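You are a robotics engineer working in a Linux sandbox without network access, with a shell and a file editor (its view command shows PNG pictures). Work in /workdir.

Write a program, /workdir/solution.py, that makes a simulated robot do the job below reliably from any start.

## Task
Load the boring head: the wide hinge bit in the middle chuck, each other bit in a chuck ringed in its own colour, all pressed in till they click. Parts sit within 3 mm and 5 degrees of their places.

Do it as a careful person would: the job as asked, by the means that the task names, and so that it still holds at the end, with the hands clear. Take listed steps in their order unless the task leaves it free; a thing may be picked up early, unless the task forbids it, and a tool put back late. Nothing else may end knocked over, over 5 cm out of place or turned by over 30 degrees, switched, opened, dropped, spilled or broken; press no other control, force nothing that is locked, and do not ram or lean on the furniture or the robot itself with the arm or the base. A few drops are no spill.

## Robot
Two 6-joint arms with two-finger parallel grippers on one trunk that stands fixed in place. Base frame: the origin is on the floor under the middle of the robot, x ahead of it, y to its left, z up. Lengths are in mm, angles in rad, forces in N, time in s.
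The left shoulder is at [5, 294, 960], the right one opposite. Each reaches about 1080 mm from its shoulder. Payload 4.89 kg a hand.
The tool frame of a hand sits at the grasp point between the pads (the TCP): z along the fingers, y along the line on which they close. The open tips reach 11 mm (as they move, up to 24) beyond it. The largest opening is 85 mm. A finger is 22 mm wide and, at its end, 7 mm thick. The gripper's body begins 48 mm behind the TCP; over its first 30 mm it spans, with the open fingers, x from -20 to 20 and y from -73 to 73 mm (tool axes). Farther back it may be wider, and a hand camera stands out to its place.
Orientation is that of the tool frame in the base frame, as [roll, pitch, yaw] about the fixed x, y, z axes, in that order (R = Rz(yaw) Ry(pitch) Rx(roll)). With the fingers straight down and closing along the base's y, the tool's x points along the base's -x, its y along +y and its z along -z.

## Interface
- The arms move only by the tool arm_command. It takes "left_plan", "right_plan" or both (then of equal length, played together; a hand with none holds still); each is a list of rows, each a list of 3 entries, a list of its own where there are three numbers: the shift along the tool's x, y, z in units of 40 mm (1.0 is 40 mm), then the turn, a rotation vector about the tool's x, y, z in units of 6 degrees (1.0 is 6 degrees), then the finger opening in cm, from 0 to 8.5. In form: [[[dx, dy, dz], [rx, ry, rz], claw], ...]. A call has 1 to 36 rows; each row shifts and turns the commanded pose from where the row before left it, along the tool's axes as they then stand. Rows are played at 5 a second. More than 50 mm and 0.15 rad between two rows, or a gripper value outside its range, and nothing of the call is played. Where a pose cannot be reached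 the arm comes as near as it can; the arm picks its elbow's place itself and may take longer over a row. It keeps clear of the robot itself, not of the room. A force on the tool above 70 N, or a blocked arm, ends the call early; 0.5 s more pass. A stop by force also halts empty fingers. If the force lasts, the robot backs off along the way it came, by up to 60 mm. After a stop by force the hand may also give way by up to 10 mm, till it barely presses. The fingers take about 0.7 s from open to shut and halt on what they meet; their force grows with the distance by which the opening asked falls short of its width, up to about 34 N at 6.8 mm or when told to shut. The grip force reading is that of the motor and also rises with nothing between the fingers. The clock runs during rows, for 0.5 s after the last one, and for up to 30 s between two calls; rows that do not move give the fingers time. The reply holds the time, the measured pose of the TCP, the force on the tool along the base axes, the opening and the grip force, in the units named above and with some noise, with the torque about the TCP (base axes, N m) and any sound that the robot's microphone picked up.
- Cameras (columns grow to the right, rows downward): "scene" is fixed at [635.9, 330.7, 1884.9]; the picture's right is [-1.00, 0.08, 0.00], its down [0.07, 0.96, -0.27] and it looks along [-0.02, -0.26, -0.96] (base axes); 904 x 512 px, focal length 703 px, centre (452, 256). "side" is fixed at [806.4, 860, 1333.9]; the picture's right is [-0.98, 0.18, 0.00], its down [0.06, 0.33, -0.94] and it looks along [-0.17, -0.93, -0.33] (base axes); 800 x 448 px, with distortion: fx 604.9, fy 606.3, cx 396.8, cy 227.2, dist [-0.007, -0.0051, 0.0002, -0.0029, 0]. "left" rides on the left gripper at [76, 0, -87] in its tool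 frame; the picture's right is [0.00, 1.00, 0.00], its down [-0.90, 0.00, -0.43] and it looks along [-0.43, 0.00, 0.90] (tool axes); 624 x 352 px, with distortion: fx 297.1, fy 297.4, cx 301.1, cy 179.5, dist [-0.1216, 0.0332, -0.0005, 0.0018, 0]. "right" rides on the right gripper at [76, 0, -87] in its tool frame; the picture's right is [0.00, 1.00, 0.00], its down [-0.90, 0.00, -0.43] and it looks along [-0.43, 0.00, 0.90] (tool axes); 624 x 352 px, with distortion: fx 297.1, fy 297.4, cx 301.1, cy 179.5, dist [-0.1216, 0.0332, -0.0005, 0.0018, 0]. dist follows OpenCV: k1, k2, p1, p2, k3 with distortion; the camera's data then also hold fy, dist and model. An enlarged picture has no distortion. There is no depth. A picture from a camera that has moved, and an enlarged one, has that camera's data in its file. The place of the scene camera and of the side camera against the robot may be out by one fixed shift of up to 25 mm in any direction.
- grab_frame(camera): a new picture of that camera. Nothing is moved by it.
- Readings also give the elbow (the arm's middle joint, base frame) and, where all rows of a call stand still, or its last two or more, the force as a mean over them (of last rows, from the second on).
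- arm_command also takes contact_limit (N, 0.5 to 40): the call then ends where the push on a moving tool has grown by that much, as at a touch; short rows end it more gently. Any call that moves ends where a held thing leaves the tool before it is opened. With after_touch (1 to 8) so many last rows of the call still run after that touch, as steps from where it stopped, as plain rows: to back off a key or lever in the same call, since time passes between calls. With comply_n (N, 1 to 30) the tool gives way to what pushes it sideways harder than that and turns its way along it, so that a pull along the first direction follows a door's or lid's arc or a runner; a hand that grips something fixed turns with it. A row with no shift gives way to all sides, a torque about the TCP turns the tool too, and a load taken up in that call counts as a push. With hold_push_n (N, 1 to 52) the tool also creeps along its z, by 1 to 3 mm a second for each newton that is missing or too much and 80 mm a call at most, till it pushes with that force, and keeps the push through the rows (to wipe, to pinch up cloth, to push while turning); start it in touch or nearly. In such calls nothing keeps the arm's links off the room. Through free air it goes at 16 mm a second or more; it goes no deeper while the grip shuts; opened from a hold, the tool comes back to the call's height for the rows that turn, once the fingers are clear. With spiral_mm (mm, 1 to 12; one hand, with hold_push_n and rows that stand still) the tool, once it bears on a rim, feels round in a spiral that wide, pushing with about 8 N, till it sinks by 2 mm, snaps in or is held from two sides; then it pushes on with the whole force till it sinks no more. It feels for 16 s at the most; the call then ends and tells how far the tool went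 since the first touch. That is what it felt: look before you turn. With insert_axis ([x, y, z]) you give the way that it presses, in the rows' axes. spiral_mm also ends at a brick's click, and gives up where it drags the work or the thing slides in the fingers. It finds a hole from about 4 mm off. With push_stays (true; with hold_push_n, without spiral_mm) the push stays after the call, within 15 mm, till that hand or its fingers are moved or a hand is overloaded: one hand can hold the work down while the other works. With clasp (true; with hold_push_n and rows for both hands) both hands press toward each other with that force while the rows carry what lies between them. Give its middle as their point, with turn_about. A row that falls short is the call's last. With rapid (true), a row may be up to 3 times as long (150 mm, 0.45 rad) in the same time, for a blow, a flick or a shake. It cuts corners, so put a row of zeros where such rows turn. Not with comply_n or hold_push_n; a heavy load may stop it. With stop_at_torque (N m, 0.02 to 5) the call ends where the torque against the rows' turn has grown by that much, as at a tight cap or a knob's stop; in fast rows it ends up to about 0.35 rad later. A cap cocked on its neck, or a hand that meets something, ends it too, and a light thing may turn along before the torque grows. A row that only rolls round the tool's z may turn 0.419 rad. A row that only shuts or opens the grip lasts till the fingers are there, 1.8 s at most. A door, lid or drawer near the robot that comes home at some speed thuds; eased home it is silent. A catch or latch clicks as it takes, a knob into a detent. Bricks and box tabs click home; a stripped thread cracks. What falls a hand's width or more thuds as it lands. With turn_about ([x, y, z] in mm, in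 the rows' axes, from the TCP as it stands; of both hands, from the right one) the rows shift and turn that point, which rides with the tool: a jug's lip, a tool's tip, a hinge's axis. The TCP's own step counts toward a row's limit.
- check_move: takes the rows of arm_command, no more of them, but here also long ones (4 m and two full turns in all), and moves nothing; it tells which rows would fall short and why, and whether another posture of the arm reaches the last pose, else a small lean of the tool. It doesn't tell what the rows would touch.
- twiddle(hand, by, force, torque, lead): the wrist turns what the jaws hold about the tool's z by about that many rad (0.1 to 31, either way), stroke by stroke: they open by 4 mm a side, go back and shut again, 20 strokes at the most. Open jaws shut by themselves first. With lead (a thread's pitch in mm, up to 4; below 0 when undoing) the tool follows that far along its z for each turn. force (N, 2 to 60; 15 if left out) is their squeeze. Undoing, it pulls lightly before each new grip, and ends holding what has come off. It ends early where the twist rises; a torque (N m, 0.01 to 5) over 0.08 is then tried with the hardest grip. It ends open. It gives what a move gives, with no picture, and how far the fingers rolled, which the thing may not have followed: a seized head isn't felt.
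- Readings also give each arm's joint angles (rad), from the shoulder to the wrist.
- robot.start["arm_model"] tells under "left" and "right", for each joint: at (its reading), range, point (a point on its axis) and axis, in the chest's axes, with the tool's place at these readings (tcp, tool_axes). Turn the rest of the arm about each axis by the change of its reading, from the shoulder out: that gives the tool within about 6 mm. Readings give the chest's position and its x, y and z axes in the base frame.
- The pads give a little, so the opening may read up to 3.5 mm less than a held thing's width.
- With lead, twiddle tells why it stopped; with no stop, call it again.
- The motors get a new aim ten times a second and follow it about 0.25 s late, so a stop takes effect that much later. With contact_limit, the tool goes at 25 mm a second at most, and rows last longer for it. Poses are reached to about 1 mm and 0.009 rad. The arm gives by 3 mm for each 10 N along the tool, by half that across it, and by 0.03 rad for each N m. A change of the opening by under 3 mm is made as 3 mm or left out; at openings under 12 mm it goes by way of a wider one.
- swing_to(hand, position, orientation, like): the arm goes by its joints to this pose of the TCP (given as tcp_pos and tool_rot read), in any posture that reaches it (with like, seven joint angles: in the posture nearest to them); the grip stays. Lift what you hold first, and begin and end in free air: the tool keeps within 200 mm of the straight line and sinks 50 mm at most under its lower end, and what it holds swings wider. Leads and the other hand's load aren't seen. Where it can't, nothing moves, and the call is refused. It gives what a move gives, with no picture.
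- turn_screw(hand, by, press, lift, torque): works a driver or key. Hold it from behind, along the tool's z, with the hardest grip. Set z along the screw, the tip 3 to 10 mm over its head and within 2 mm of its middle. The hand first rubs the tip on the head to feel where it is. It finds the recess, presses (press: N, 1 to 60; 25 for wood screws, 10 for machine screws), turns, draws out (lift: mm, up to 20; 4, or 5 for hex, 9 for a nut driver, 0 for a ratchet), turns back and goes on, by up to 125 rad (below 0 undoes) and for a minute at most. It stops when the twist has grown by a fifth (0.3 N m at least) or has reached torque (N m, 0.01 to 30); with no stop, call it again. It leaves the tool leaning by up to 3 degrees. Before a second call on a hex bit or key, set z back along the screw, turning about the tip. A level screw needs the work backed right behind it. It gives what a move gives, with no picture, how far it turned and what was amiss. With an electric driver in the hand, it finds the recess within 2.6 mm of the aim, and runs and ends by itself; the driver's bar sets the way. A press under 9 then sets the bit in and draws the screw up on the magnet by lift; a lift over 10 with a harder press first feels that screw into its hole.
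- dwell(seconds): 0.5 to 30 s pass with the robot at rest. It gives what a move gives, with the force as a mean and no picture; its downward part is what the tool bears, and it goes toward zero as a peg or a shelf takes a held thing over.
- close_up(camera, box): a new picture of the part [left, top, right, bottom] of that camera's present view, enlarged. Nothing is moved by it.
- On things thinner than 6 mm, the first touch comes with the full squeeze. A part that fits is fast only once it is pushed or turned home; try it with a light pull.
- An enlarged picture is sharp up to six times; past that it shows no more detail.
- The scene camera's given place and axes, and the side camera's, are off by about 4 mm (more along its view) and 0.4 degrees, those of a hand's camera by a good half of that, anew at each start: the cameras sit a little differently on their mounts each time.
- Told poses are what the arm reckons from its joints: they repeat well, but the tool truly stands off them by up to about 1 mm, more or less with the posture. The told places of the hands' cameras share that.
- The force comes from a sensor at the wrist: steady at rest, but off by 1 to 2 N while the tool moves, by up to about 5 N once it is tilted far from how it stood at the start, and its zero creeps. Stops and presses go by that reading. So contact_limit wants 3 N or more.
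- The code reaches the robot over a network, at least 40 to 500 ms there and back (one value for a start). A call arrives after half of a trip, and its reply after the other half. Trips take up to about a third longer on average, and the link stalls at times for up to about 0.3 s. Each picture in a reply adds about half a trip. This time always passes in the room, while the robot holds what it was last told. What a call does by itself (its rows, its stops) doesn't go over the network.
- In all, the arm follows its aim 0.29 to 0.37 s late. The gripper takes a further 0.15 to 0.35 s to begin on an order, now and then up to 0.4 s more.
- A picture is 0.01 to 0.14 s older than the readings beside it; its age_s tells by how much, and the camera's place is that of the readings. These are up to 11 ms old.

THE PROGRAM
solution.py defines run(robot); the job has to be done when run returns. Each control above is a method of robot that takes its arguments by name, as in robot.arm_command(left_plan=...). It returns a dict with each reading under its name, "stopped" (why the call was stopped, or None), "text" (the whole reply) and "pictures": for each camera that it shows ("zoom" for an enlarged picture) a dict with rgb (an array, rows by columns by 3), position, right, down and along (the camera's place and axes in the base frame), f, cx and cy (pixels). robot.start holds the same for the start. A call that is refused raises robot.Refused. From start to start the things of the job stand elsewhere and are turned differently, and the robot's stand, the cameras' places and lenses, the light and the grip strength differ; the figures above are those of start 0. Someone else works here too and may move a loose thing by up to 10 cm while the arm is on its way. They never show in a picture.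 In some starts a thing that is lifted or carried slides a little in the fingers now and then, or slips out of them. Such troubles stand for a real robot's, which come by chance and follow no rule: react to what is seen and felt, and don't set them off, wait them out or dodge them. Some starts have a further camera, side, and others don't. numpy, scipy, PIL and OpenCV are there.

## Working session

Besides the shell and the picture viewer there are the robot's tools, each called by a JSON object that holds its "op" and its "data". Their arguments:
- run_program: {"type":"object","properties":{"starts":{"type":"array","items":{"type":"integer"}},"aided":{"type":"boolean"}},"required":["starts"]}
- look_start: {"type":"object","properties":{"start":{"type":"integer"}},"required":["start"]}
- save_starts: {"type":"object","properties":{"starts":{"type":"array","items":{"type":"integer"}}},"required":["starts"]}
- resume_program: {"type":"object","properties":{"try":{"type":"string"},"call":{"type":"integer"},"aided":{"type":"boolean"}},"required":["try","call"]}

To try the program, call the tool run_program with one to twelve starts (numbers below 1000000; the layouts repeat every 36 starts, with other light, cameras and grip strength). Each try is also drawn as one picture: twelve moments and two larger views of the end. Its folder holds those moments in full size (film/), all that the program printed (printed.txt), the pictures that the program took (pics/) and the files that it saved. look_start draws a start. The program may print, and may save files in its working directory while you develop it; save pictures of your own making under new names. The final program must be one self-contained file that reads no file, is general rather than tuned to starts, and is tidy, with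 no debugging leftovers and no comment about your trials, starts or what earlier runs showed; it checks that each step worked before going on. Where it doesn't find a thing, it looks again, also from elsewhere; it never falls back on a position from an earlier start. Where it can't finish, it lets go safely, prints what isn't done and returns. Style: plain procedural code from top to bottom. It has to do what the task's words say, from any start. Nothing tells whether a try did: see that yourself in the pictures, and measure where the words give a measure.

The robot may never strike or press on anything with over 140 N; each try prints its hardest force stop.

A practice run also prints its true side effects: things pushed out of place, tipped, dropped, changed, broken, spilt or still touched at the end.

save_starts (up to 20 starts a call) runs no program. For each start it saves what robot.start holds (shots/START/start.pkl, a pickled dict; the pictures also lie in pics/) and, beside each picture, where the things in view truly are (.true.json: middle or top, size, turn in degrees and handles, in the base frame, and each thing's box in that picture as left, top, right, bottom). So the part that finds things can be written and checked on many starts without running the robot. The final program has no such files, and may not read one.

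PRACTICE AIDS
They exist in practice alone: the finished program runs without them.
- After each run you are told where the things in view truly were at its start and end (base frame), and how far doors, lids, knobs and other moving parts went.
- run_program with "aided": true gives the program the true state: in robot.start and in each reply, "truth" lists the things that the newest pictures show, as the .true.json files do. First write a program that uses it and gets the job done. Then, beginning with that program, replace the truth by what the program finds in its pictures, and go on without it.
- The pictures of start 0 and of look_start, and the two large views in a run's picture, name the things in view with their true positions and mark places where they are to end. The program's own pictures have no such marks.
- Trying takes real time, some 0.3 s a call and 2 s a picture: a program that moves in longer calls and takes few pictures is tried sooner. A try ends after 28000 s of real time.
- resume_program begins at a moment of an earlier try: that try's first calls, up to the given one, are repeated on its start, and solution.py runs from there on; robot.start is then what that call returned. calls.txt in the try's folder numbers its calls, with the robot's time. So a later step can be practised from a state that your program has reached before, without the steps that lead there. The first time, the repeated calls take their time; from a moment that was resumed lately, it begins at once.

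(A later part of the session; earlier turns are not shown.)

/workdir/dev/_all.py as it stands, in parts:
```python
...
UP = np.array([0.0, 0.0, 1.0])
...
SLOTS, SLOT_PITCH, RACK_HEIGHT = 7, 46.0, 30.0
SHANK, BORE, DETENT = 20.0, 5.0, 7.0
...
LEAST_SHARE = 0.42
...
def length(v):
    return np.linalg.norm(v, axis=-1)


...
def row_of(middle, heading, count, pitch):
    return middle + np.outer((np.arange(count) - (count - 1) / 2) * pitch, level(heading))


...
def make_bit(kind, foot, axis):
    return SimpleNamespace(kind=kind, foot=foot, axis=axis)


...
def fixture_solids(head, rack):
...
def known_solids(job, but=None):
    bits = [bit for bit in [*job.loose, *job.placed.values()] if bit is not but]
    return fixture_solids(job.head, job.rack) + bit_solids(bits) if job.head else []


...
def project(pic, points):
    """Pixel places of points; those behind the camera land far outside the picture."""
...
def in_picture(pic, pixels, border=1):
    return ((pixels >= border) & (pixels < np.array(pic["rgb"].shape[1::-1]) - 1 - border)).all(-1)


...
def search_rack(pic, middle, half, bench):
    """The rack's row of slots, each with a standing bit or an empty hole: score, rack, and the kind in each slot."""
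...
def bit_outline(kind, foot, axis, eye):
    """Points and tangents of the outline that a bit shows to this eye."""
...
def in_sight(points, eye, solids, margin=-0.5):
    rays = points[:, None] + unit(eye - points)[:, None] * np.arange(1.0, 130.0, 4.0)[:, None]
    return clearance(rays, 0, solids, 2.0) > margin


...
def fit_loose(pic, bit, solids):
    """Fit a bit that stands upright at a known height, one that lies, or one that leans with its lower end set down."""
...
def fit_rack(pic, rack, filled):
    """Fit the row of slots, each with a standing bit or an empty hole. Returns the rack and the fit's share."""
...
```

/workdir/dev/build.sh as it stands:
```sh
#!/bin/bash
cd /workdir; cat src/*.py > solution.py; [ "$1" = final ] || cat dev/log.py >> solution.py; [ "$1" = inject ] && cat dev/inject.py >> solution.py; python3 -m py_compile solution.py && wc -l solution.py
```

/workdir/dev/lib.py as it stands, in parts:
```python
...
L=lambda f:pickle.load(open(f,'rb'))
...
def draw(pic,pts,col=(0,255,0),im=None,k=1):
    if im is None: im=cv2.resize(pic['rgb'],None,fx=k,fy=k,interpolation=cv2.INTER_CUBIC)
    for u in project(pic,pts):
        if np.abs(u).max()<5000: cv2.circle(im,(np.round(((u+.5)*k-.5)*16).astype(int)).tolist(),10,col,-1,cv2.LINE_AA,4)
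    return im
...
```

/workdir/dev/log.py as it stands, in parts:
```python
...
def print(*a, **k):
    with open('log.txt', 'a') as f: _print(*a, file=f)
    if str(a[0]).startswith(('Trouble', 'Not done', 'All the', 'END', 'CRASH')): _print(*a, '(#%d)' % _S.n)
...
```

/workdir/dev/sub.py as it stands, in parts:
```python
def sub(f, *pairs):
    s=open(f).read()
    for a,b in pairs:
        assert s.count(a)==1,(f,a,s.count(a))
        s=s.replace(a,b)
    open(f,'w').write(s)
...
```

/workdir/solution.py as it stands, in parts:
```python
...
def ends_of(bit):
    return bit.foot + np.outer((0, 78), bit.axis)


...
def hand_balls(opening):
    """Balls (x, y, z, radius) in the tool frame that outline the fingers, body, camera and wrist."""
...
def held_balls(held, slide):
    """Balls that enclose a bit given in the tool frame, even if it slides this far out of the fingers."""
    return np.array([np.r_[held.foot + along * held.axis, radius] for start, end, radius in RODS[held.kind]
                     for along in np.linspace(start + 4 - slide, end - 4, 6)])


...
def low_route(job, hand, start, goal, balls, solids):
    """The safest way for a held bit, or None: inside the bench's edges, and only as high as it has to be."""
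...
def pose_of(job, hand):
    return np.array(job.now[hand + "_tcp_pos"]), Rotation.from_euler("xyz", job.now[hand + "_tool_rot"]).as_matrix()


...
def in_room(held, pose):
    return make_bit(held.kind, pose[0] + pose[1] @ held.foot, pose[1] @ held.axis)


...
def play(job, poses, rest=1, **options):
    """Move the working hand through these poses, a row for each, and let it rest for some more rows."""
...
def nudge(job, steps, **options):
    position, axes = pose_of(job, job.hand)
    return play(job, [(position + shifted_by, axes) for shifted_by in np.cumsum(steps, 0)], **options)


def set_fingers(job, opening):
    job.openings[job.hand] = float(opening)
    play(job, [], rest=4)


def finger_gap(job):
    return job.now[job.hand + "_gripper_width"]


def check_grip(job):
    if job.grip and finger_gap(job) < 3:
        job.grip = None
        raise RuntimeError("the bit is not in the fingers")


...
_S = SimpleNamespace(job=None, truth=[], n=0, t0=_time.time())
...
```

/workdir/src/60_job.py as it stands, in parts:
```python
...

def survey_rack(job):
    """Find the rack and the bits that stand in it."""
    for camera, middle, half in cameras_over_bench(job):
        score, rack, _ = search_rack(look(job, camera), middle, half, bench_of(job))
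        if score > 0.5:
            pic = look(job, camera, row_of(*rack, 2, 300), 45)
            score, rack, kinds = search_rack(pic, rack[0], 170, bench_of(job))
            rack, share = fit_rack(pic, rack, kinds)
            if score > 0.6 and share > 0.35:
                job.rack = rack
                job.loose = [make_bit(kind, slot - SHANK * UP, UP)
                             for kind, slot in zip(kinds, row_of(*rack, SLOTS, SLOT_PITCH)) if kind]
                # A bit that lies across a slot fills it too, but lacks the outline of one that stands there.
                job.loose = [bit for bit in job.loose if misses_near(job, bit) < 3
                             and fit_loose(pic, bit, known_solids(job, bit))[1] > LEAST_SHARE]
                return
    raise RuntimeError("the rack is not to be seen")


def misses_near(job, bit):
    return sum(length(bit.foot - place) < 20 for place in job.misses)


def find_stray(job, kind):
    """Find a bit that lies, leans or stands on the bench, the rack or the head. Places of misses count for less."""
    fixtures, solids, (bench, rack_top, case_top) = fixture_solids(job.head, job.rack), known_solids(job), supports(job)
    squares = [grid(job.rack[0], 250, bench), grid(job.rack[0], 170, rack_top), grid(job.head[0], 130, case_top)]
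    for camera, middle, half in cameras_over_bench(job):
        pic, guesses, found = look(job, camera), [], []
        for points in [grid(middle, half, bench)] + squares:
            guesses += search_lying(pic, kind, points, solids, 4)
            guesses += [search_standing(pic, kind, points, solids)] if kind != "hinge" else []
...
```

```bash
cd /workdir; python3 - <<'E'
import sys; sys.path.insert(0,'dev')
from sub import sub
sub('src/60_job.py', ('''                # A bit that lies across a slot fills it too, but lacks the outline of one that stands there.
                job.loose = [bit for bit in job.loose if misses_near(job, bit) < 3
                             and fit_loose(pic, bit, known_solids(job, bit))[1] > LEAST_SHARE]
''',''),
('''            rack, share = fit_rack(pic, rack, kinds)
            if score''','''            kinds = [kind if kind and stands_in_slot(job, pic, rack, slot) else None
                     for kind, slot in zip(kinds, row_of(*rack, SLOTS, SLOT_PITCH))]
            rack, share = fit_rack(pic, rack, kinds)
            if score'''),
('''def misses_near(job, bit):
    return sum(length(bit.foot - place) < 20 for place in job.misses)


''',''),
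('''def survey_rack(job):
''','''def misses_near(job, bit):
    return sum(length(bit.foot - place) < 20 for place in job.misses)


def stands_in_slot(job, pic, rack, slot):
    """Whether a slot that looks filled shows the outline of an upright bit, since a bit may also lie across it."""
    bit = make_bit("red", slot - SHANK * UP, UP)
    return misses_near(job, bit) < 3 and fit_loose(pic, bit, fixture_solids(job.head, rack))[1] > 0.35


def survey_rack(job):
'''))
E
cat > dev/t58.py <<'E'
exec(open('/workdir/dev/lib.py').read())
import re, os
from multiprocessing import Pool
def one(a):
    d, n = a
    p = L(f'{d}/p{n:03d}.pkl'); p['rgb'] = np.float32(cv2.imdecode(p['rgb'], 1))
    j = L(f'{d}/j{n:03d}.pkl'); head = j['head']; bench = head[0][2]-87
    line = next(l for l in open(d+'/log.txt') if l.startswith('   rack #%d ' % n))
    m = re.search(r'\[(.*?)\] (\S+) share (\S+) (\S+)', line)
    rack0 = np.array(m[1].split(), float), np.radians(float(m[2]))
    score, rack, kinds = search_rack(p, rack0[0], 170, bench)
    out = [round(fit_loose(p, make_bit('red', s - SHANK*UP, UP), fixture_solids(head, rack))[1], 2) if k else None for k, s in zip(kinds, row_of(*rack, 7, 46))]
    r2, share = fit_rack(p, rack, [o and o > 0.35 for o in out])
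    return os.path.basename(d), n, out, m[4], float(m[3]), round(share, 2), round(length(r2[0]-rack0[0]), 1)
jobs = []
for d in sorted(glob.glob('/workdir/runs/0[3-6]?_*')):
    if os.path.exists(d+'/log.txt'):
        for l in open(d+'/log.txt'):
            m = re.match(r'   rack #(\d+) .* share \S+ (\S+)', l)
            if m and 'x' in m[2] and os.path.exists(f'{d}/p{int(m[1]):03d}.pkl'): jobs.append((d, int(m[1])))
print(len(jobs))
with Pool(os.cpu_count()) as P_: R = P_.map(one, jobs)
A = np.array([o for r in R for o in r[2] if o is not None]); print(len(A), np.percentile(A, [0,1,5,25,50]))
for r in R:
    if min([1]+[o for o in r[2] if o is not None]) < 0.55 or r[5] < 0.5 or r[6] > 1: print(r)
E
time python3 dev/t58.py
```

```text
138
585 [0.   0.58 0.64 0.69 0.72]
('031_start124', 116, [None, None, None, 0.69, 0.76, None, None], 'oooxxoo', 0.48, 0.49, np.float64(0.1))
('031_start124', 340, [None, None, None, None, 0.73, None, None], 'ooooxoo', 0.5, 0.49, np.float64(0.0))
('033_start124', 142, [None, None, None, None, 0.74, None, None], 'ooooxoo', 0.5, 0.48, np.float64(0.2))
('033_start124', 171, [None, None, None, None, 0.75, None, None], 'ooooxoo', 0.5, 0.48, np.float64(0.1))
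('033_start124', 185, [None, None, None, None, 0.74, None, None], 'ooooxoo', 0.49, 0.49, np.float64(0.1))
('033_start124', 214, [None, None, None, None, 0.73, None, None], 'ooooxoo', 0.5, 0.49, np.float64(0.1))
('033_start124', 228, [None, None, None, None, 0.74, None, None], 'ooooxoo', 0.49, 0.49, np.float64(0.1))
('033_start124', 256, [None, None, None, None, 0.74, None, None], 'ooooxoo', 0.51, 0.49, np.float64(0.2))
('033_start124', 270, [None, None, None, None, 0.76, None, None], 'ooooxoo', 0.49, 0.49, np.float64(0.1))
('033_start124', 285, [None, None, None, None, 0.76, None, None], 'ooooxoo', 0.49, 0.49, np.float64(0.1))
('034_start124', 142, [None, None, None, None, 0.75, None, None], 'ooooxoo', 0.5, 0.49, np.float64(0.1))
('037_start406', 78, [None, 0.74, None, 0.57, None, None, None], 'oxoxooo', 0.49, 0.49, np.float64(0.1))
('039_start137', 119, [None, None, None, None, 0.68, 0.7, None], 'ooooxxo', 0.44, 0.45, np.float64(0.2))
('043_start308', 14, [0.0, 0.65, 0.6, 0.61, 0.64, 0.62, None], 'xxxxxxo', 0.6, 0.58, np.float64(0.0))
('043_start308', 79, [None, None, None, 0.6, 0.63, 0.56, None], 'oooxxxo', 0.44, 0.44, np.float64(0.2))
('048_start324', 124, [None, None, None, None, 0.67, 0.7, None], 'ooooxxo', 0.45, 0.49, np.float64(1.6))
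('048_start327', 122, [None, None, None, None, 0.66, None, None], 'ooooxoo', 0.47, 0.46, np.float64(0.1))
('048_start327', 139, [None, None, None, None, 0.66, None, None], 'ooooxoo', 0.45, 0.46, np.float64(0.1))
('048_start333', 125, [None, None, None, None, 0.76, None, None], 'ooooxoo', 0.41, 0.46, np.float64(0.8))
('048_start345', 130, [None, None, None, None, 0.8, None, None], 'ooooxoo', 0.51, 0.43, np.float64(0.4))
('048_start345', 154, [None, None, None, None, 0.8, None, None], 'ooooxoo', 0.49, 0.44, np.float64(0.3))
('048_start345', 172, [None, None, None, None, 0.77, None, None], 'ooooxoo', 0.52, 0.43, np.float64(0.5))
('048_start345', 185, [None, None, None, None, 0.8, None, None], 'ooooxoo', 0.51, 0.49, np.float64(0.4))
('048_start348', 126, [None, None, None, None, 0.75, 0.73, None], 'ooooxxo', 0.46, 0.47, np.float64(1.3))
('048_start354', 125, [None, None, None, None, 0.61, 0.65, None], 'ooooxxo', 0.47, 0.46, np.float64(0.0))
('060_start423', 155, [None, None, 0.2, 0.21, None, None, None], 'ooxxooo', 0.16, 0.87, np.float64(3.7))
('060_start423', 158, [None, None, None, 0.17, None, None, None], 'oooxooo', 0.39, 0.66, np.float64(0.1))
real	1m34.116s
user	2m58.160s
sys	0m6.304s
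```

```bash
cd /workdir; cat > dev/t59.py <<'E'
exec(open('/workdir/dev/lib.py').read())
d='/workdir/runs/043_start308'; n=14
p = L(f'{d}/p{n:03d}.pkl'); p['rgb'] = np.float32(cv2.imdecode(p['rgb'], 1)); j = L(f'{d}/j{n:03d}.pkl'); head=j['head']
print([l for l in open(d+'/log.txt') if l.startswith(('   rack #14','RACK'))][:2], p['position'])
import re
line = next(l for l in open(d+'/log.txt') if l.startswith('   rack #%d ' % n)); m = re.search(r'\[(.*?)\] (\S+) share (\S+) (\S+)', line)
score, rack, kinds = search_rack(p, np.array(m[1].split(), float), 170, head[0][2]-87); print(rack, kinds)
s = row_of(*rack,7,46)[0]; pts,_ = bit_outline('red', s-20*UP, UP, p['position'])
print(len(pts), in_sight(pts,p['position'],fixture_solids(head,rack)).sum(), in_picture(p, project(p,pts),3).sum())
cv2.imwrite('/workdir/dev/m.jpg', draw(dict(p,rgb=np.uint8(p['rgb'])), pts)[...,::-1])
E
python3 dev/t59.py
```

```text
['   rack #14 [718.  149.1 930.6] 51.66 share 0.60 xxxxxxo []\n', "RACK (array([718. , 149.1, 930.6]), np.float64(0.901638919430569)) [('red', array([632.4,  40.9, 910.6])), ('black', array([661. ,  77. , 910.6])), ('red', array([689.5, 113. , 910.6])), ('red', array([718. , 149.1, 910.6])), ('red', array([746.6, 185.2, 910.6])), ('black', array([775.1, 221.3, 910.6]))]\n"] [ 736.38   -8.17 1842.61]
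(array([717.68, 146.85, 930.57]), np.float64(0.9075712110370514)) ['red', 'black', 'red', 'red', 'red', 'black', None]
130 130 35
```

View /workdir/dev/m.jpg

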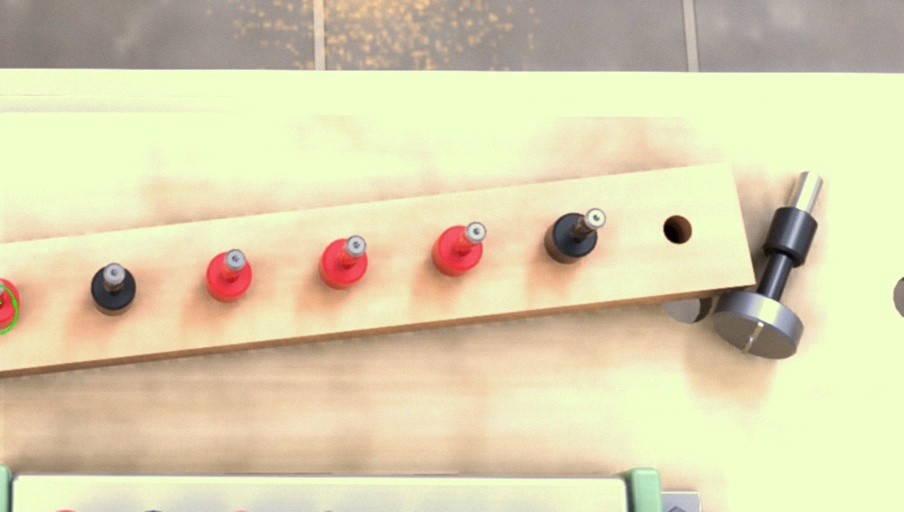

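```bash
cd /workdir; python3 - <<'E'
import sys; sys.path.insert(0,'dev')
from sub import sub
sub('src/60_job.py', ('''def stands_in_slot(job, pic, rack, slot):
    """Whether a slot that looks filled shows the outline of an upright bit, since a bit may also lie across it."""
    bit = make_bit("red", slot - SHANK * UP, UP)
    return misses_near(job, bit) < 3 and fit_loose(pic, bit, fixture_solids(job.head, rack))[1] > 0.35
''','''def stands_in_slot(job, pic, rack, slot):
    """Whether a bit stands in a slot that looks filled: not if its outline is in view and fails to fit."""
    bit = make_bit("red", slot - SHANK * UP, UP)
    return misses_near(job, bit) < 3 and not 0 < fit_loose(pic, bit, fixture_solids(job.head, rack))[1] < 0.35
'''),
('''    """Find the rack and the bits that stand in it."""''','''    """Find the rack and the bits that stand in it, as against any that lie across its slots."""'''),
('row_of(*rack, 2, 300), 45)','row_of(*rack, 2, 340), 45)'))
E
sed -n 68,100p src/60_job.py; awk 'length>120{print FILENAME": "FNR": "length}' src/*.py
```

```text
            travel(job, viewpoint)
            yield hand, point, 200


def misses_near(job, bit):
    return sum(length(bit.foot - place) < 20 for place in job.misses)


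def stands_in_slot(job, pic, rack, slot):
    """Whether a bit stands in a slot that looks filled: not if its outline is in view and fails to fit."""
    bit = make_bit("red", slot - SHANK * UP, UP)
    return misses_near(job, bit) < 3 and not 0 < fit_loose(pic, bit, fixture_solids(job.head, rack))[1] < 0.35


def survey_rack(job):
    """Find the rack and the bits that stand in it, as against any that lie across its slots."""
    for camera, middle, half in cameras_over_bench(job):
        score, rack, _ = search_rack(look(job, camera), middle, half, bench_of(job))
        if score > 0.5:
            pic = look(job, camera, row_of(*rack, 2, 340), 45)
            score, rack, kinds = search_rack(pic, rack[0], 170, bench_of(job))
            kinds = [kind if kind and stands_in_slot(job, pic, rack, slot) else None
                     for kind, slot in zip(kinds, row_of(*rack, SLOTS, SLOT_PITCH))]
            rack, share = fit_rack(pic, rack, kinds)
            if score > 0.6 and share > 0.35:
                job.rack = rack
                job.loose = [make_bit(kind, slot - SHANK * UP, UP)
                             for kind, slot in zip(kinds, row_of(*rack, SLOTS, SLOT_PITCH)) if kind]
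                return
    raise RuntimeError("the rack is not to be seen")


def find_stray(job, kind):
```

```bash
cd /workdir; cat > dev/inject3.py <<'E'


# ---- injected drops early on the carry
import os as _os
_no = int(_os.getcwd().split('start')[-1]) if 'start' in _os.getcwd() else 0
_rng = np.random.default_rng(_no)
_S.left = {'hinge': 1, 'dowel': 4}
_travel = travel
def travel(job, goal, slide=0.0):
    kind = ('hinge' if job.grip.held.kind == 'hinge' else 'dowel') if job.grip else None
    if slide and length(pose_of(job, job.hand)[0] - goal[0]) > 40 and _S.left[kind] > 0 and (kind == 'hinge' or _rng.random() < 0.6):
        _S.left[kind] -= 1
        balls = np.vstack([hand_balls(finger_gap(job)), held_balls(job.grip.held, slide)])
        path = low_route(job, job.hand, pose_of(job, job.hand), goal, balls, known_solids(job))
        if path:
            if kind == 'hinge':
                k = int(np.argmin([np.min(length((ends_of(in_room(job.grip.held, p)).mean(0) - row_of(*job.rack, 7, 46))[:, :2])) for p in path])) + 1
            else:
                k = int(_rng.integers(0, 4))
            play(job, path[:k], rest=1)
            if kind == 'dowel': nudge(job, [np.r_[_rng.normal(0, 4, 2), 0]])
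            print('Trouble INJECTED at row %d of %d' % (k, len(path)), job.grip.held.kind, ends_of(in_room(job.grip.held, pose_of(job, job.hand))).mean(0))
            job.openings[job.hand] = job.grip.width + 8; play(job, [], rest=5); set_fingers(job, 0)
            check_grip(job)
    return _travel(job, goal, slide)
_find_stray = find_stray
def find_stray(job, kind):
    try: return _find_stray(job, kind)
    except RuntimeError as e:
        if 'to be seen' in str(e): job.patience = -100
        raise
E
dev/build.sh; cat dev/inject3.py >> solution.py
```

```text
1570 solution.py
```

{"op": "run_program", "data": {"starts": [501,505,510,514,519,523,528,532], "aided": true}}

```text
start 501: the program ran to its end; ended at 780 s after 320 calls; force stops 0; side effects: none; picture: runs/061_start501/film.png
truly, at the start (base frame, mm): red dowel bit middle [797.0, 30.0, 949.0], turned -50.0 degrees; black dowel bit middle [691.0, -58.0, 949.0], turned -50.0 degrees; red dowel bit middle [761.0, 1.0, 949.0], turned -50.0 degrees; hinge bit middle [889.0, 38.0, 912.0], turned -138.0 degrees; red dowel bit middle [656.0, -88.0, 949.0], turned -50.0 degrees; black dowel bit middle [832.0, 60.0, 949.0], turned -50.0 degrees; red dowel bit middle [726.0, -29.0, 949.0], turned -50.0 degrees; bit block middle [761.0, 1.0, 915.0], turned -140.0 degrees
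truly, at the end (base frame, mm): red dowel bit middle [772.0, -90.0, 1007.0], turned -34.0 degrees; black dowel bit middle [795.0, -68.0, 1006.0], turned -34.0 degrees; red dowel bit middle [682.0, -180.0, 1007.0], turned -143.0 degrees; hinge bit middle [749.0, -113.0, 1006.0], turned -42.0 degrees; red dowel bit middle [818.0, -45.0, 1007.0], turned -50.0 degrees; black dowel bit middle [704.0, -158.0, 1007.0], turned -33.0 degrees; red dowel bit middle [728.0, -135.0, 1007.0], turned -54.0 degrees
Trouble INJECTED at row 0 of 10 red [ 730.2  -25.7 1002.4] (#71)
Trouble: the bit is not in the fingers (#73)
Trouble INJECTED at row 2 of 10 red [ 763.4  -19.6 1006.9] (#86)
Trouble: the bit is not in the fingers (#88)
Trouble INJECTED at row 3 of 30 red [686.4 -43.5 965.5] (#130)
Trouble: the bit is not in the fingers (#132)
Trouble: the red bit is not where it was (#139)
Trouble: the red bit is not where it was (#146)
Trouble INJECTED at row 3 of 29 red [685.  -46.6 964. ] (#164)
Trouble: the bit is not in the fingers (#166)
Trouble INJECTED at row 5 of 30 hinge [846.8  84.2 967.3] (#271)
Trouble: the bit is not in the fingers (#273)
All the bits have clicked in. (#320)
END calls 320 real 1242 (#320)

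start 505: the program ran to its end; ended at 1031 s after 430 calls; force stops 0; side effects: none; picture: runs/061_start505/film.png
truly, at the start (base frame, mm): red dowel bit middle [711.0, 97.0, 949.0], turned -43.0 degrees; black dowel bit middle [617.0, -4.0, 949.0], turned -43.0 degrees; red dowel bit middle [680.0, 63.0, 949.0], turned -43.0 degrees; hinge bit middle [838.0, 87.0, 915.0], turned -52.0 degrees; red dowel bit middle [586.0, -37.0, 949.0], turned -43.0 degrees; black dowel bit middle [743.0, 131.0, 949.0], turned -43.0 degrees; red dowel bit middle [649.0, 30.0, 949.0], turned -43.0 degrees; bit block middle [680.0, 63.0, 915.0], turned -133.0 degrees
truly, at the end (base frame, mm): red dowel bit middle [727.0, -65.0, 1007.0], turned -56.0 degrees; black dowel bit middle [795.0, 3.0, 1007.0], turned -31.0 degrees; red dowel bit middle [772.0, -20.0, 1007.0], turned -33.0 degrees; hinge bit middle [750.0, -43.0, 1006.0], turned 151.0 degrees; red dowel bit middle [818.0, 26.0, 1007.0], turned -47.0 degrees; black dowel bit middle [704.0, -88.0, 1007.0], turned -34.0 degrees; red dowel bit middle [681.0, -110.0, 1007.0], turned 87.0 degrees
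Trouble INJECTED at row 1 of 13 red [ 649.2   30.2 1006.7] (#71)
Trouble: the bit is not in the fingers (#73)
Trouble INJECTED at row 3 of 13 red [ 673.4   -1.6 1006.4] (#86)
Trouble: the bit is not in the fingers (#88)
Trouble: the red bit is not where it was (#186)
Trouble: the fingers did not close on the red bit (#223)
Trouble INJECTED at row 2 of 29 red [657.8 -60.9 949.7] (#247)
Trouble: the bit is not in the fingers (#249)
Trouble INJECTED at row 0 of 22 red [ 767.3 -185.9  933.5] (#286)
Trouble: the bit is not in the fingers (#288)
Trouble: the fingers met something on their way to the bit (#302)
Trouble: the fingers met something on their way to the bit (#317)
Trouble: the fingers met something on their way to the bit (#332)
Trouble INJECTED at row 1 of 27 hinge [837.1  88.5 956.7] (#392)
Trouble: the bit is not in the fingers (#394)
All the bits have clicked in. (#430)
END calls 430 real 1766 (#430)

start 510: the program ran to its end; ended at 2185 s after 1624 calls; force stops 0; side effects: head bit on the floor; head bit on the floor; picture: runs/061_start510/film.png
truly, at the start (base frame, mm): red dowel bit middle [783.0, 111.0, 949.0], turned -55.0 degrees; black dowel bit middle [670.0, 32.0, 949.0], turned -55.0 degrees; red dowel bit middle [746.0, 84.0, 949.0], turned -55.0 degrees; hinge bit middle [855.0, 224.0, 912.0], turned 160.0 degrees; red dowel bit middle [633.0, 5.0, 949.0], turned -55.0 degrees; black dowel bit middle [821.0, 137.0, 949.0], turned -55.0 degrees; red dowel bit middle [708.0, 58.0, 949.0], turned -55.0 degrees; bit block middle [746.0, 84.0, 915.0], turned -145.0 degrees
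truly, at the end (base frame, mm): red dowel bit middle [590.0, 394.0, 9.0], turned -166.0 degrees; black dowel bit middle [830.0, 38.0, 1007.0], turned -121.0 degrees; red dowel bit middle [853.0, 61.0, 1007.0], turned -62.0 degrees; hinge bit middle [355.0, 483.0, 12.0], turned -41.0 degrees; red dowel bit middle [762.0, -30.0, 1007.0], turned 39.0 degrees; black dowel bit middle [839.0, 101.0, 953.0], turned 15.0 degrees; red dowel bit middle [807.0, 16.0, 1007.0], turned 20.0 degrees
Trouble INJECTED at row 1 of 18 red [ 630.8    3.  1004.8] (#24)
Trouble: the bit is not in the fingers (#26)
Trouble: the red bit is not where it was (#33)
Trouble: the red bit is not where it was (#40)
Trouble INJECTED at row 1 of 11 red [ 746.3   85.8 1004.1] (#53)
Trouble: the bit is not in the fingers (#55)
Trouble INJECTED at row 2 of 11 black [ 826.5  113.4 1005. ] (#94)
Trouble: the bit is not in the fingers (#96)
Trouble INJECTED at row 1 of 11 red [ 781.9  108.5 1005.4] (#132)
Trouble: the bit is not in the fingers (#134)
Trouble: the red bit is not where it was (#141)
Trouble: the red bit is not where it was (#173)
Trouble: the red bit is not where it was (#180)
Trouble: the fingers met something on their way to the bit (#262)
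Trouble: there is no way to take the black bit (#291)
Trouble: the black bit cannot be taken as planned (#323)
Trouble: the black bit cannot be taken as planned (#354)
Trouble: the black bit cannot be taken as planned (#386)
Trouble: the black bit is not where it was (#418)
Trouble: the black bit is not where it was (#452)
Trouble: the black bit is not where it was (#485)
Trouble: there is no way to take the black bit (#516)
Trouble: the red bit is not where it was (#612)
Trouble: there is no way to take the red bit (#739)
Trouble: the red bit is not where it was (#796)
Trouble: there is no way to take the red bit (#994)
Trouble: no red bit is to be seen (#1289)
Trouble INJECTED at row 11 of 23 hinge [795.4 110.  994.6] (#1305)
Trouble: the bit is not in the fingers (#1307)
Trouble: the hinge bit is not where it was (#1321)
Trouble: the hinge bit is not where it was (#1341)
Trouble: no hinge bit is to be seen (#1622)
Not done: no bit has clicked into chucks [0, 1, 3]. (#1624)
END calls 1624 real 4380 (#1624)

start 514: the program ran to its end; ended at 768 s after 425 calls; force stops 0; side effects: none; picture: runs/061_start514/film.png
truly, at the start (base frame, mm): red dowel bit middle [667.0, 104.0, 949.0], turned -44.0 degrees; black dowel bit middle [572.0, 5.0, 949.0], turned -44.0 degrees; red dowel bit middle [635.0, 71.0, 949.0], turned -44.0 degrees; hinge bit middle [787.0, 219.0, 912.0], turned -165.0 degrees; red dowel bit middle [540.0, -28.0, 949.0], turned -44.0 degrees; black dowel bit middle [699.0, 137.0, 949.0], turned -44.0 degrees; red dowel bit middle [603.0, 38.0, 949.0], turned -44.0 degrees; bench dog middle [755.0, -230.0, 898.0], turned -45.0 degrees; bit block middle [635.0, 71.0, 915.0], turned -134.0 degrees; bench dog middle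 [823.0, -162.0, 898.0], turned -45.0 degrees; yellow parts tray middle [813.0, -78.0, 917.0], turned 45.0 degrees
truly, at the end (base frame, mm): red dowel bit middle [642.0, 9.0, 909.0], turned 165.0 degrees; black dowel bit middle [759.0, 38.0, 1007.0], turned -38.0 degrees; red dowel bit middle [737.0, 16.0, 1007.0], turned -38.0 degrees; hinge bit middle [714.0, -7.0, 1006.0], turned -159.0 degrees; red dowel bit middle [782.0, 61.0, 1007.0], turned -44.0 degrees; black dowel bit middle [669.0, -52.0, 1007.0], turned -52.0 degrees; red dowel bit middle [591.0, -31.0, 909.0], turned 148.0 degrees
Trouble INJECTED at row 2 of 13 red [ 622.6   14.3 1006.3] (#69)
Trouble: the bit is not in the fingers (#71)
Trouble: the bit is not in the fingers (#104)
Trouble INJECTED at row 1 of 13 red [ 673.2  104.3 1005.8] (#117)
Trouble: the bit is not in the fingers (#119)
Trouble: there is no way to take the red bit (#134)
Trouble: there is no way to take the red bit (#152)
Trouble: there is no way to take the red bit (#180)
Trouble: there is no way to take the red bit (#232)
Trouble: there is no way to take the red bit (#264)
Trouble: the red bit is not where it was (#298)
Trouble: there is no way to take the red bit (#335)
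Trouble: the red bit cannot be taken as planned (#373)
Trouble INJECTED at row 3 of 29 hinge [798.1 199.8 960.2] (#387)
Trouble: the bit is not in the fingers (#389)
Not done: no bit has clicked into chucks [0, 2]. (#425)
END calls 425 real 1527 (#425)

start 519: the program ran to its end; ended at 1605 s after 1192 calls; force stops 0; side effects: head bit on the floor; picture: runs/061_start519/film.png
truly, at the start (base frame, mm): red dowel bit middle [750.0, 170.0, 949.0], turned -41.0 degrees; black dowel bit middle [659.0, 67.0, 949.0], turned -41.0 degrees; red dowel bit middle [720.0, 136.0, 949.0], turned -41.0 degrees; hinge bit middle [885.0, 275.0, 912.0], turned -127.0 degrees; red dowel bit middle [629.0, 32.0, 949.0], turned -41.0 degrees; black dowel bit middle [780.0, 205.0, 949.0], turned -41.0 degrees; red dowel bit middle [689.0, 101.0, 949.0], turned -41.0 degrees; bit block middle [720.0, 136.0, 915.0], turned -131.0 degrees
truly, at the end (base frame, mm): red dowel bit middle [807.0, 86.0, 1007.0], turned -77.0 degrees; black dowel bit middle [830.0, 109.0, 1007.0], turned 9.0 degrees; red dowel bit middle [407.0, 1152.0, 9.0], turned 9.0 degrees; hinge bit middle [785.0, 64.0, 1006.0], turned -84.0 degrees; red dowel bit middle [651.0, 13.0, 947.0], turned -46.0 degrees; black dowel bit middle [739.0, 18.0, 1007.0], turned -54.0 degrees; red dowel bit middle [853.0, 132.0, 1007.0], turned -6.0 degrees
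Trouble INJECTED at row 1 of 18 red [ 629.6   29.3 1007.2] (#24)
Trouble: the bit is not in the fingers (#26)
Trouble INJECTED at row 0 of 18 red [ 627.3   34.6 1002.7] (#39)
Trouble: the bit is not in the fingers (#41)
Trouble INJECTED at row 0 of 13 red [ 717.9  135.3 1002. ] (#54)
Trouble: the bit is not in the fingers (#56)
Trouble INJECTED at row 0 of 14 red [ 687.1   99.8 1001.8] (#69)
Trouble: the bit is not in the fingers (#71)
Trouble: the fingers met something on their way to the bit (#127)
Trouble: there is no way to take the red bit (#162)
Trouble: there is no way to take the red bit (#179)
Trouble: there is no way to take the red bit (#202)
Trouble: the red bit is not where it was (#230)
Trouble: there is no way to take the red bit (#255)
Trouble: the red bit is not where it was (#424)
Trouble: the red bit is not where it was (#695)
Trouble: the red bit is not where it was (#871)
Trouble: no red bit is to be seen (#1138)
Trouble INJECTED at row 11 of 27 hinge [796.3 197.3 980.8] (#1152)
Trouble: the bit is not in the fingers (#1154)
Not done: no bit has clicked into chucks [0, 2]. (#1192)
END calls 1192 real 3226 (#1192)

start 523: the program ran to its end; ended at 957 s after 362 calls; force stops 0; side effects: none; picture: runs/061_start523/film.png
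truly, at the start (base frame, mm): red dowel bit middle [737.0, 199.0, 949.0], turned -43.0 degrees; black dowel bit middle [643.0, 98.0, 949.0], turned -43.0 degrees; red dowel bit middle [705.0, 165.0, 949.0], turned -43.0 degrees; hinge bit middle [813.0, 179.0, 912.0], turned 106.0 degrees; red dowel bit middle [612.0, 64.0, 949.0], turned -43.0 degrees; black dowel bit middle [768.0, 233.0, 949.0], turned -43.0 degrees; red dowel bit middle [674.0, 132.0, 949.0], turned -43.0 degrees; bit block middle [705.0, 165.0, 915.0], turned -133.0 degrees
truly, at the end (base frame, mm): red dowel bit middle [762.0, 41.0, 1007.0], turned -57.0 degrees; black dowel bit middle [830.0, 109.0, 1007.0], turned 44.0 degrees; red dowel bit middle [808.0, 87.0, 1007.0], turned -2.0 degrees; hinge bit middle [785.0, 64.0, 1006.0], turned -81.0 degrees; red dowel bit middle [717.0, -4.0, 1007.0], turned 14.0 degrees; black dowel bit middle [740.0, 19.0, 1007.0], turned 27.0 degrees; red dowel bit middle [852.0, 132.0, 1007.0], turned -98.0 degrees
Trouble INJECTED at row 2 of 19 red [ 630.    54.8 1006. ] (#24)
Trouble: the bit is not in the fingers (#26)
Trouble INJECTED at row 3 of 16 black [ 685.1   85.4 1005.4] (#61)
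Trouble: the bit is not in the fingers (#63)
Trouble INJECTED at row 1 of 19 black [ 764.5  237.6 1005.9] (#76)
Trouble: the bit is not in the fingers (#78)
Trouble: the black bit cannot be taken as planned (#102)
Trouble INJECTED at row 1 of 22 black [876.6 256.6 950.8] (#148)
Trouble: the bit is not in the fingers (#150)
Trouble INJECTED at row 9 of 25 hinge [803.3 196.2 979.9] (#312)
Trouble: the bit is not in the fingers (#314)
All the bits have clicked in. (#362)
END calls 362 real 1431 (#362)

start 528: the program ran to its end; ended at 2891 s after 1769 calls; force stops 0; side effects: head bit on the floor; picture: runs/061_start528/film.png
truly, at the start (base frame, mm): red dowel bit middle [772.0, 129.0, 949.0], turned -50.0 degrees; black dowel bit middle [666.0, 41.0, 949.0], turned -50.0 degrees; red dowel bit middle [737.0, 100.0, 949.0], turned -50.0 degrees; hinge bit middle [819.0, 228.0, 912.0], turned 63.0 degrees; red dowel bit middle [631.0, 11.0, 949.0], turned -50.0 degrees; black dowel bit middle [807.0, 159.0, 949.0], turned -50.0 degrees; red dowel bit middle [701.0, 70.0, 949.0], turned -50.0 degrees; bit block middle [737.0, 100.0, 915.0], turned -140.0 degrees
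truly, at the end (base frame, mm): red dowel bit middle [752.0, -39.0, 1007.0], turned -63.0 degrees; black dowel bit middle [866.0, 74.0, 1007.0], turned -89.0 degrees; red dowel bit middle [798.0, 6.0, 1007.0], turned -59.0 degrees; hinge bit middle [820.0, 28.0, 1006.0], turned -47.0 degrees; red dowel bit middle [888.0, 96.0, 1007.0], turned -39.0 degrees; black dowel bit middle [634.0, 238.0, 9.0], turned -92.0 degrees; red dowel bit middle [843.0, 51.0, 1007.0], turned -44.0 degrees
Trouble INJECTED at row 1 of 17 black [ 664.    35.8 1007.3] (#46)
Trouble: the bit is not in the fingers (#48)
Trouble INJECTED at row 2 of 19 black [ 809.4  155.5 1006.8] (#61)
Trouble: the bit is not in the fingers (#63)
Trouble INJECTED at row 0 of 30 black [720.1 178.1 934.9] (#86)
Trouble: the bit is not in the fingers (#88)
Trouble: the black bit is not where it was (#131)
Trouble: the black bit is not where it was (#174)
Trouble: the black bit is not where it was (#214)
Trouble: the black bit is not where it was (#255)
Trouble INJECTED at row 0 of 23 black [ 785.7 -160.9  934.3] (#317)
Trouble: the bit is not in the fingers (#319)
Trouble: the black bit is not where it was (#427)
Trouble: the black bit is not where it was (#536)
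Trouble: the black bit is not where it was (#578)
Trouble: there is no way to take the black bit (#888)
Trouble: the black bit is not where it was (#932)
Trouble: the black bit is not where it was (#975)
Trouble: the fingers did not close on the black bit (#1294)
Trouble: the black bit is not where it was (#1336)
Trouble: no black bit is to be seen (#1646)
Trouble INJECTED at row 5 of 34 hinge [857.8 205.7 961.6] (#1689)
Trouble: the bit is not in the fingers (#1691)
Not done: no bit has clicked into chucks [1]. (#1769)
END calls 1769 real 5336 (#1769)

start 532: the program ran to its end; ended at 795 s after 305 calls; force stops 0; side effects: none; picture: runs/061_start532/film.png
truly, at the start (base frame, mm): red dowel bit middle [800.0, 31.0, 949.0], turned -43.0 degrees; black dowel bit middle [706.0, -70.0, 949.0], turned -43.0 degrees; red dowel bit middle [769.0, -3.0, 949.0], turned -43.0 degrees; hinge bit middle [938.0, 48.0, 912.0], turned -58.0 degrees; red dowel bit middle [675.0, -104.0, 949.0], turned -43.0 degrees; black dowel bit middle [831.0, 65.0, 949.0], turned -43.0 degrees; red dowel bit middle [737.0, -36.0, 949.0], turned -43.0 degrees; bit block middle [769.0, -3.0, 915.0], turned -133.0 degrees
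truly, at the end (base frame, mm): red dowel bit middle [798.0, -135.0, 1007.0], turned -57.0 degrees; black dowel bit middle [865.0, -68.0, 1007.0], turned -40.0 degrees; red dowel bit middle [843.0, -90.0, 1007.0], turned -34.0 degrees; hinge bit middle [820.0, -113.0, 1006.0], turned -49.0 degrees; red dowel bit middle [752.0, -181.0, 1007.0], turned 121.0 degrees; black dowel bit middle [774.0, -158.0, 1007.0], turned -56.0 degrees; red dowel bit middle [888.0, -45.0, 1006.0], turned -73.0 degrees
Trouble INJECTED at row 2 of 17 red [ 699.7 -105.7 1006.3] (#24)
Trouble: the bit is not in the fingers (#26)
Trouble INJECTED at row 0 of 14 black [ 710.3  -70.4 1001.6] (#63)
Trouble INJECTED at row 0 of 18 black [ 834.5   70.5 1001.8] (#138)
Trouble: the bit is not in the fingers (#238)
Trouble INJECTED at row 3 of 29 hinge [968.2 122.7 959.5] (#252)
Trouble: the bit is not in the fingers (#254)
Trouble: the hinge bit cannot be taken as planned (#264)
All the bits have clicked in. (#305)
END calls 305 real 1230 (#305)
```

```bash
cd /workdir; cat dev/t54.py; for s in 514 519; do echo == $s; grep -n "Trouble\|LOAD\|PLAN\|RACK" runs/061_start$s/log.txt | cut -c1-210 | sed -n '/no way/,$p' | head -24; done
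```

```text
__name__='x'; exec(open('/workdir/dev/lib.py').read())
# crop the last scene view and the nearest hand view round a place
def views(run,pt,n=3):
    out=[]
    for f in sorted(glob.glob(f'runs/{run}/p*.pkl'))[::-1]:
        p=L(f); p['rgb']=cv2.imdecode(p['rgb'],1); u=project(p,np.array(pt,float))
        k=pixels_per_mm(p,np.array(pt,float))
        if in_picture(p,u,min(45*k,150)) and k>2 and all(length(p['position']-q[0])>60 for q in out):
            h=int(70*k); im=cv2.warpAffine(p['rgb'],np.float32([[165/h,0,200-u[0]*165/h],[0,165/h,165-u[1]*165/h]]),(400,330),flags=cv2.INTER_AREA)
            out.append((p['position'],label(im,'%s #%d'%(run,p['n']))))
            if len(out)==n: break
    return [o[1] for o in out]+[np.zeros((330,400,3),'u1')]*(n-len(out))
if len(sys.argv)>1:
    a=sys.argv[1:]; sheet(sum((views(a[i],eval(a[i+1]),4) for i in range(0,len(a),2)),[]),4,'dev/m.jpg')
== 514
192:Trouble: there is no way to take the red bit
195:LOAD 2 call 136 real 402
198:RACK (array([635.5,  72.1, 930. ]), np.float64(0.8056220542510696)) [('black', array([699.2, 138.5, 910. ]))]
247:Trouble: there is no way to take the red bit
250:LOAD 2 call 154 real 508
253:RACK (array([635.5,  72.1, 930. ]), np.float64(0.8059663869725658)) [('black', array([699.2, 138.5, 910. ]))]
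332:Trouble: there is no way to take the red bit
335:LOAD 1 call 182 real 650
338:RACK (array([635.5,  72.1, 930. ]), np.float64(0.8060088698386778)) [('black', array([699.2, 138.5, 910. ]))]
339:PLAN right w8 axis [-0.5  0.  -0.9] pick az30/t30 -2.8 total -5.6 
363:LOAD 0 call 207 real 718
446:Trouble: there is no way to take the red bit
449:LOAD 0 call 234 real 821
451:RACK (array([635.8,  71.9, 930. ]), np.float64(0.8009074192431483)) []
542:Trouble: there is no way to take the red bit
545:LOAD 0 call 266 real 963
547:RACK (array([635.8,  71.8, 930. ]), np.float64(0.8012773359614442)) []
641:PLAN right w8 axis [-0.5  0.  -0.9] pick az25/t30 -2.7 total -5.5 
644:Trouble: the red bit is not where it was
647:LOAD 0 call 300 real 1095
649:RACK (array([635.8,  71.9, 930. ]), np.float64(0.8008053084414203)) []
755:Trouble: there is no way to take the red bit
758:LOAD 0 call 337 real 1231
760:RACK (array([635.8,  71.8, 930. ]), np.float64(0.8008074984429678)) []
== 519
240:Trouble: there is no way to take the red bit
243:LOAD 2 call 164 real 528
247:RACK (array([721.3, 135.3, 930.4]), np.float64(0.8598140368158534)) [('black', array([781.4, 205. , 910.4]))]
295:Trouble: there is no way to take the red bit
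298:LOAD 2 call 181 real 634
302:RACK (array([721.3, 135.3, 930.4]), np.float64(0.8592920213502366)) [('black', array([781.4, 205. , 910.4]))]
368:Trouble: there is no way to take the red bit
371:LOAD 2 call 204 real 746
375:RACK (array([721.3, 135.3, 930.4]), np.float64(0.8598517496666481)) [('black', array([781.4, 205. , 910.4]))]
450:PLAN right w8 axis [-1.   0.  -0.3] pick az-3/t17 -6.3 total -13.4 
459:Trouble: the red bit is not where it was
462:LOAD 2 call 232 real 877
466:RACK (array([721.3, 135.3, 930.4]), np.float64(0.8591610006986937)) [('black', array([781.3, 205. , 910.4]))]
538:Trouble: there is no way to take the red bit
541:LOAD 1 call 257 real 1009
545:RACK (array([721.3, 135.4, 930.4]), np.float64(0.859511894842215)) [('black', array([781.4, 205. , 910.4]))]
546:PLAN right w8 axis [-0.5  0.  -0.9] pick az35/t30 -3.2 total -6.0 
570:LOAD 0 call 282 real 1072
997:PLAN right w8 axis [-0.8  0.  -0.6] pick az56/t45 -6.0 total -11.1 
999:PLAN right w18 axis [ 0.9  0.  -0.3] pick az74/t52 -12.0 total -33.1 to [ 859.  -111.5  909.4] h180
1008:Trouble: the red bit is not where it was
1011:LOAD 0 call 426 real 1458
1013:RACK (array([720.7, 136.1, 930.4]), np.float64(0.8450995722843606)) []
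1821:PLAN right w8 axis [-0.9  0.  -0.4] pick az52/t27 -4.3 total -10.2 
```

```bash
cd /workdir; time python3 dev/t54.py 061_start514 642,9,909 061_start514 591,-31,909 061_start519 651,13,947 061_start510 839,101,953
```

```text
real	0m9.476s
user	0m8.984s
sys	0m0.509s
```

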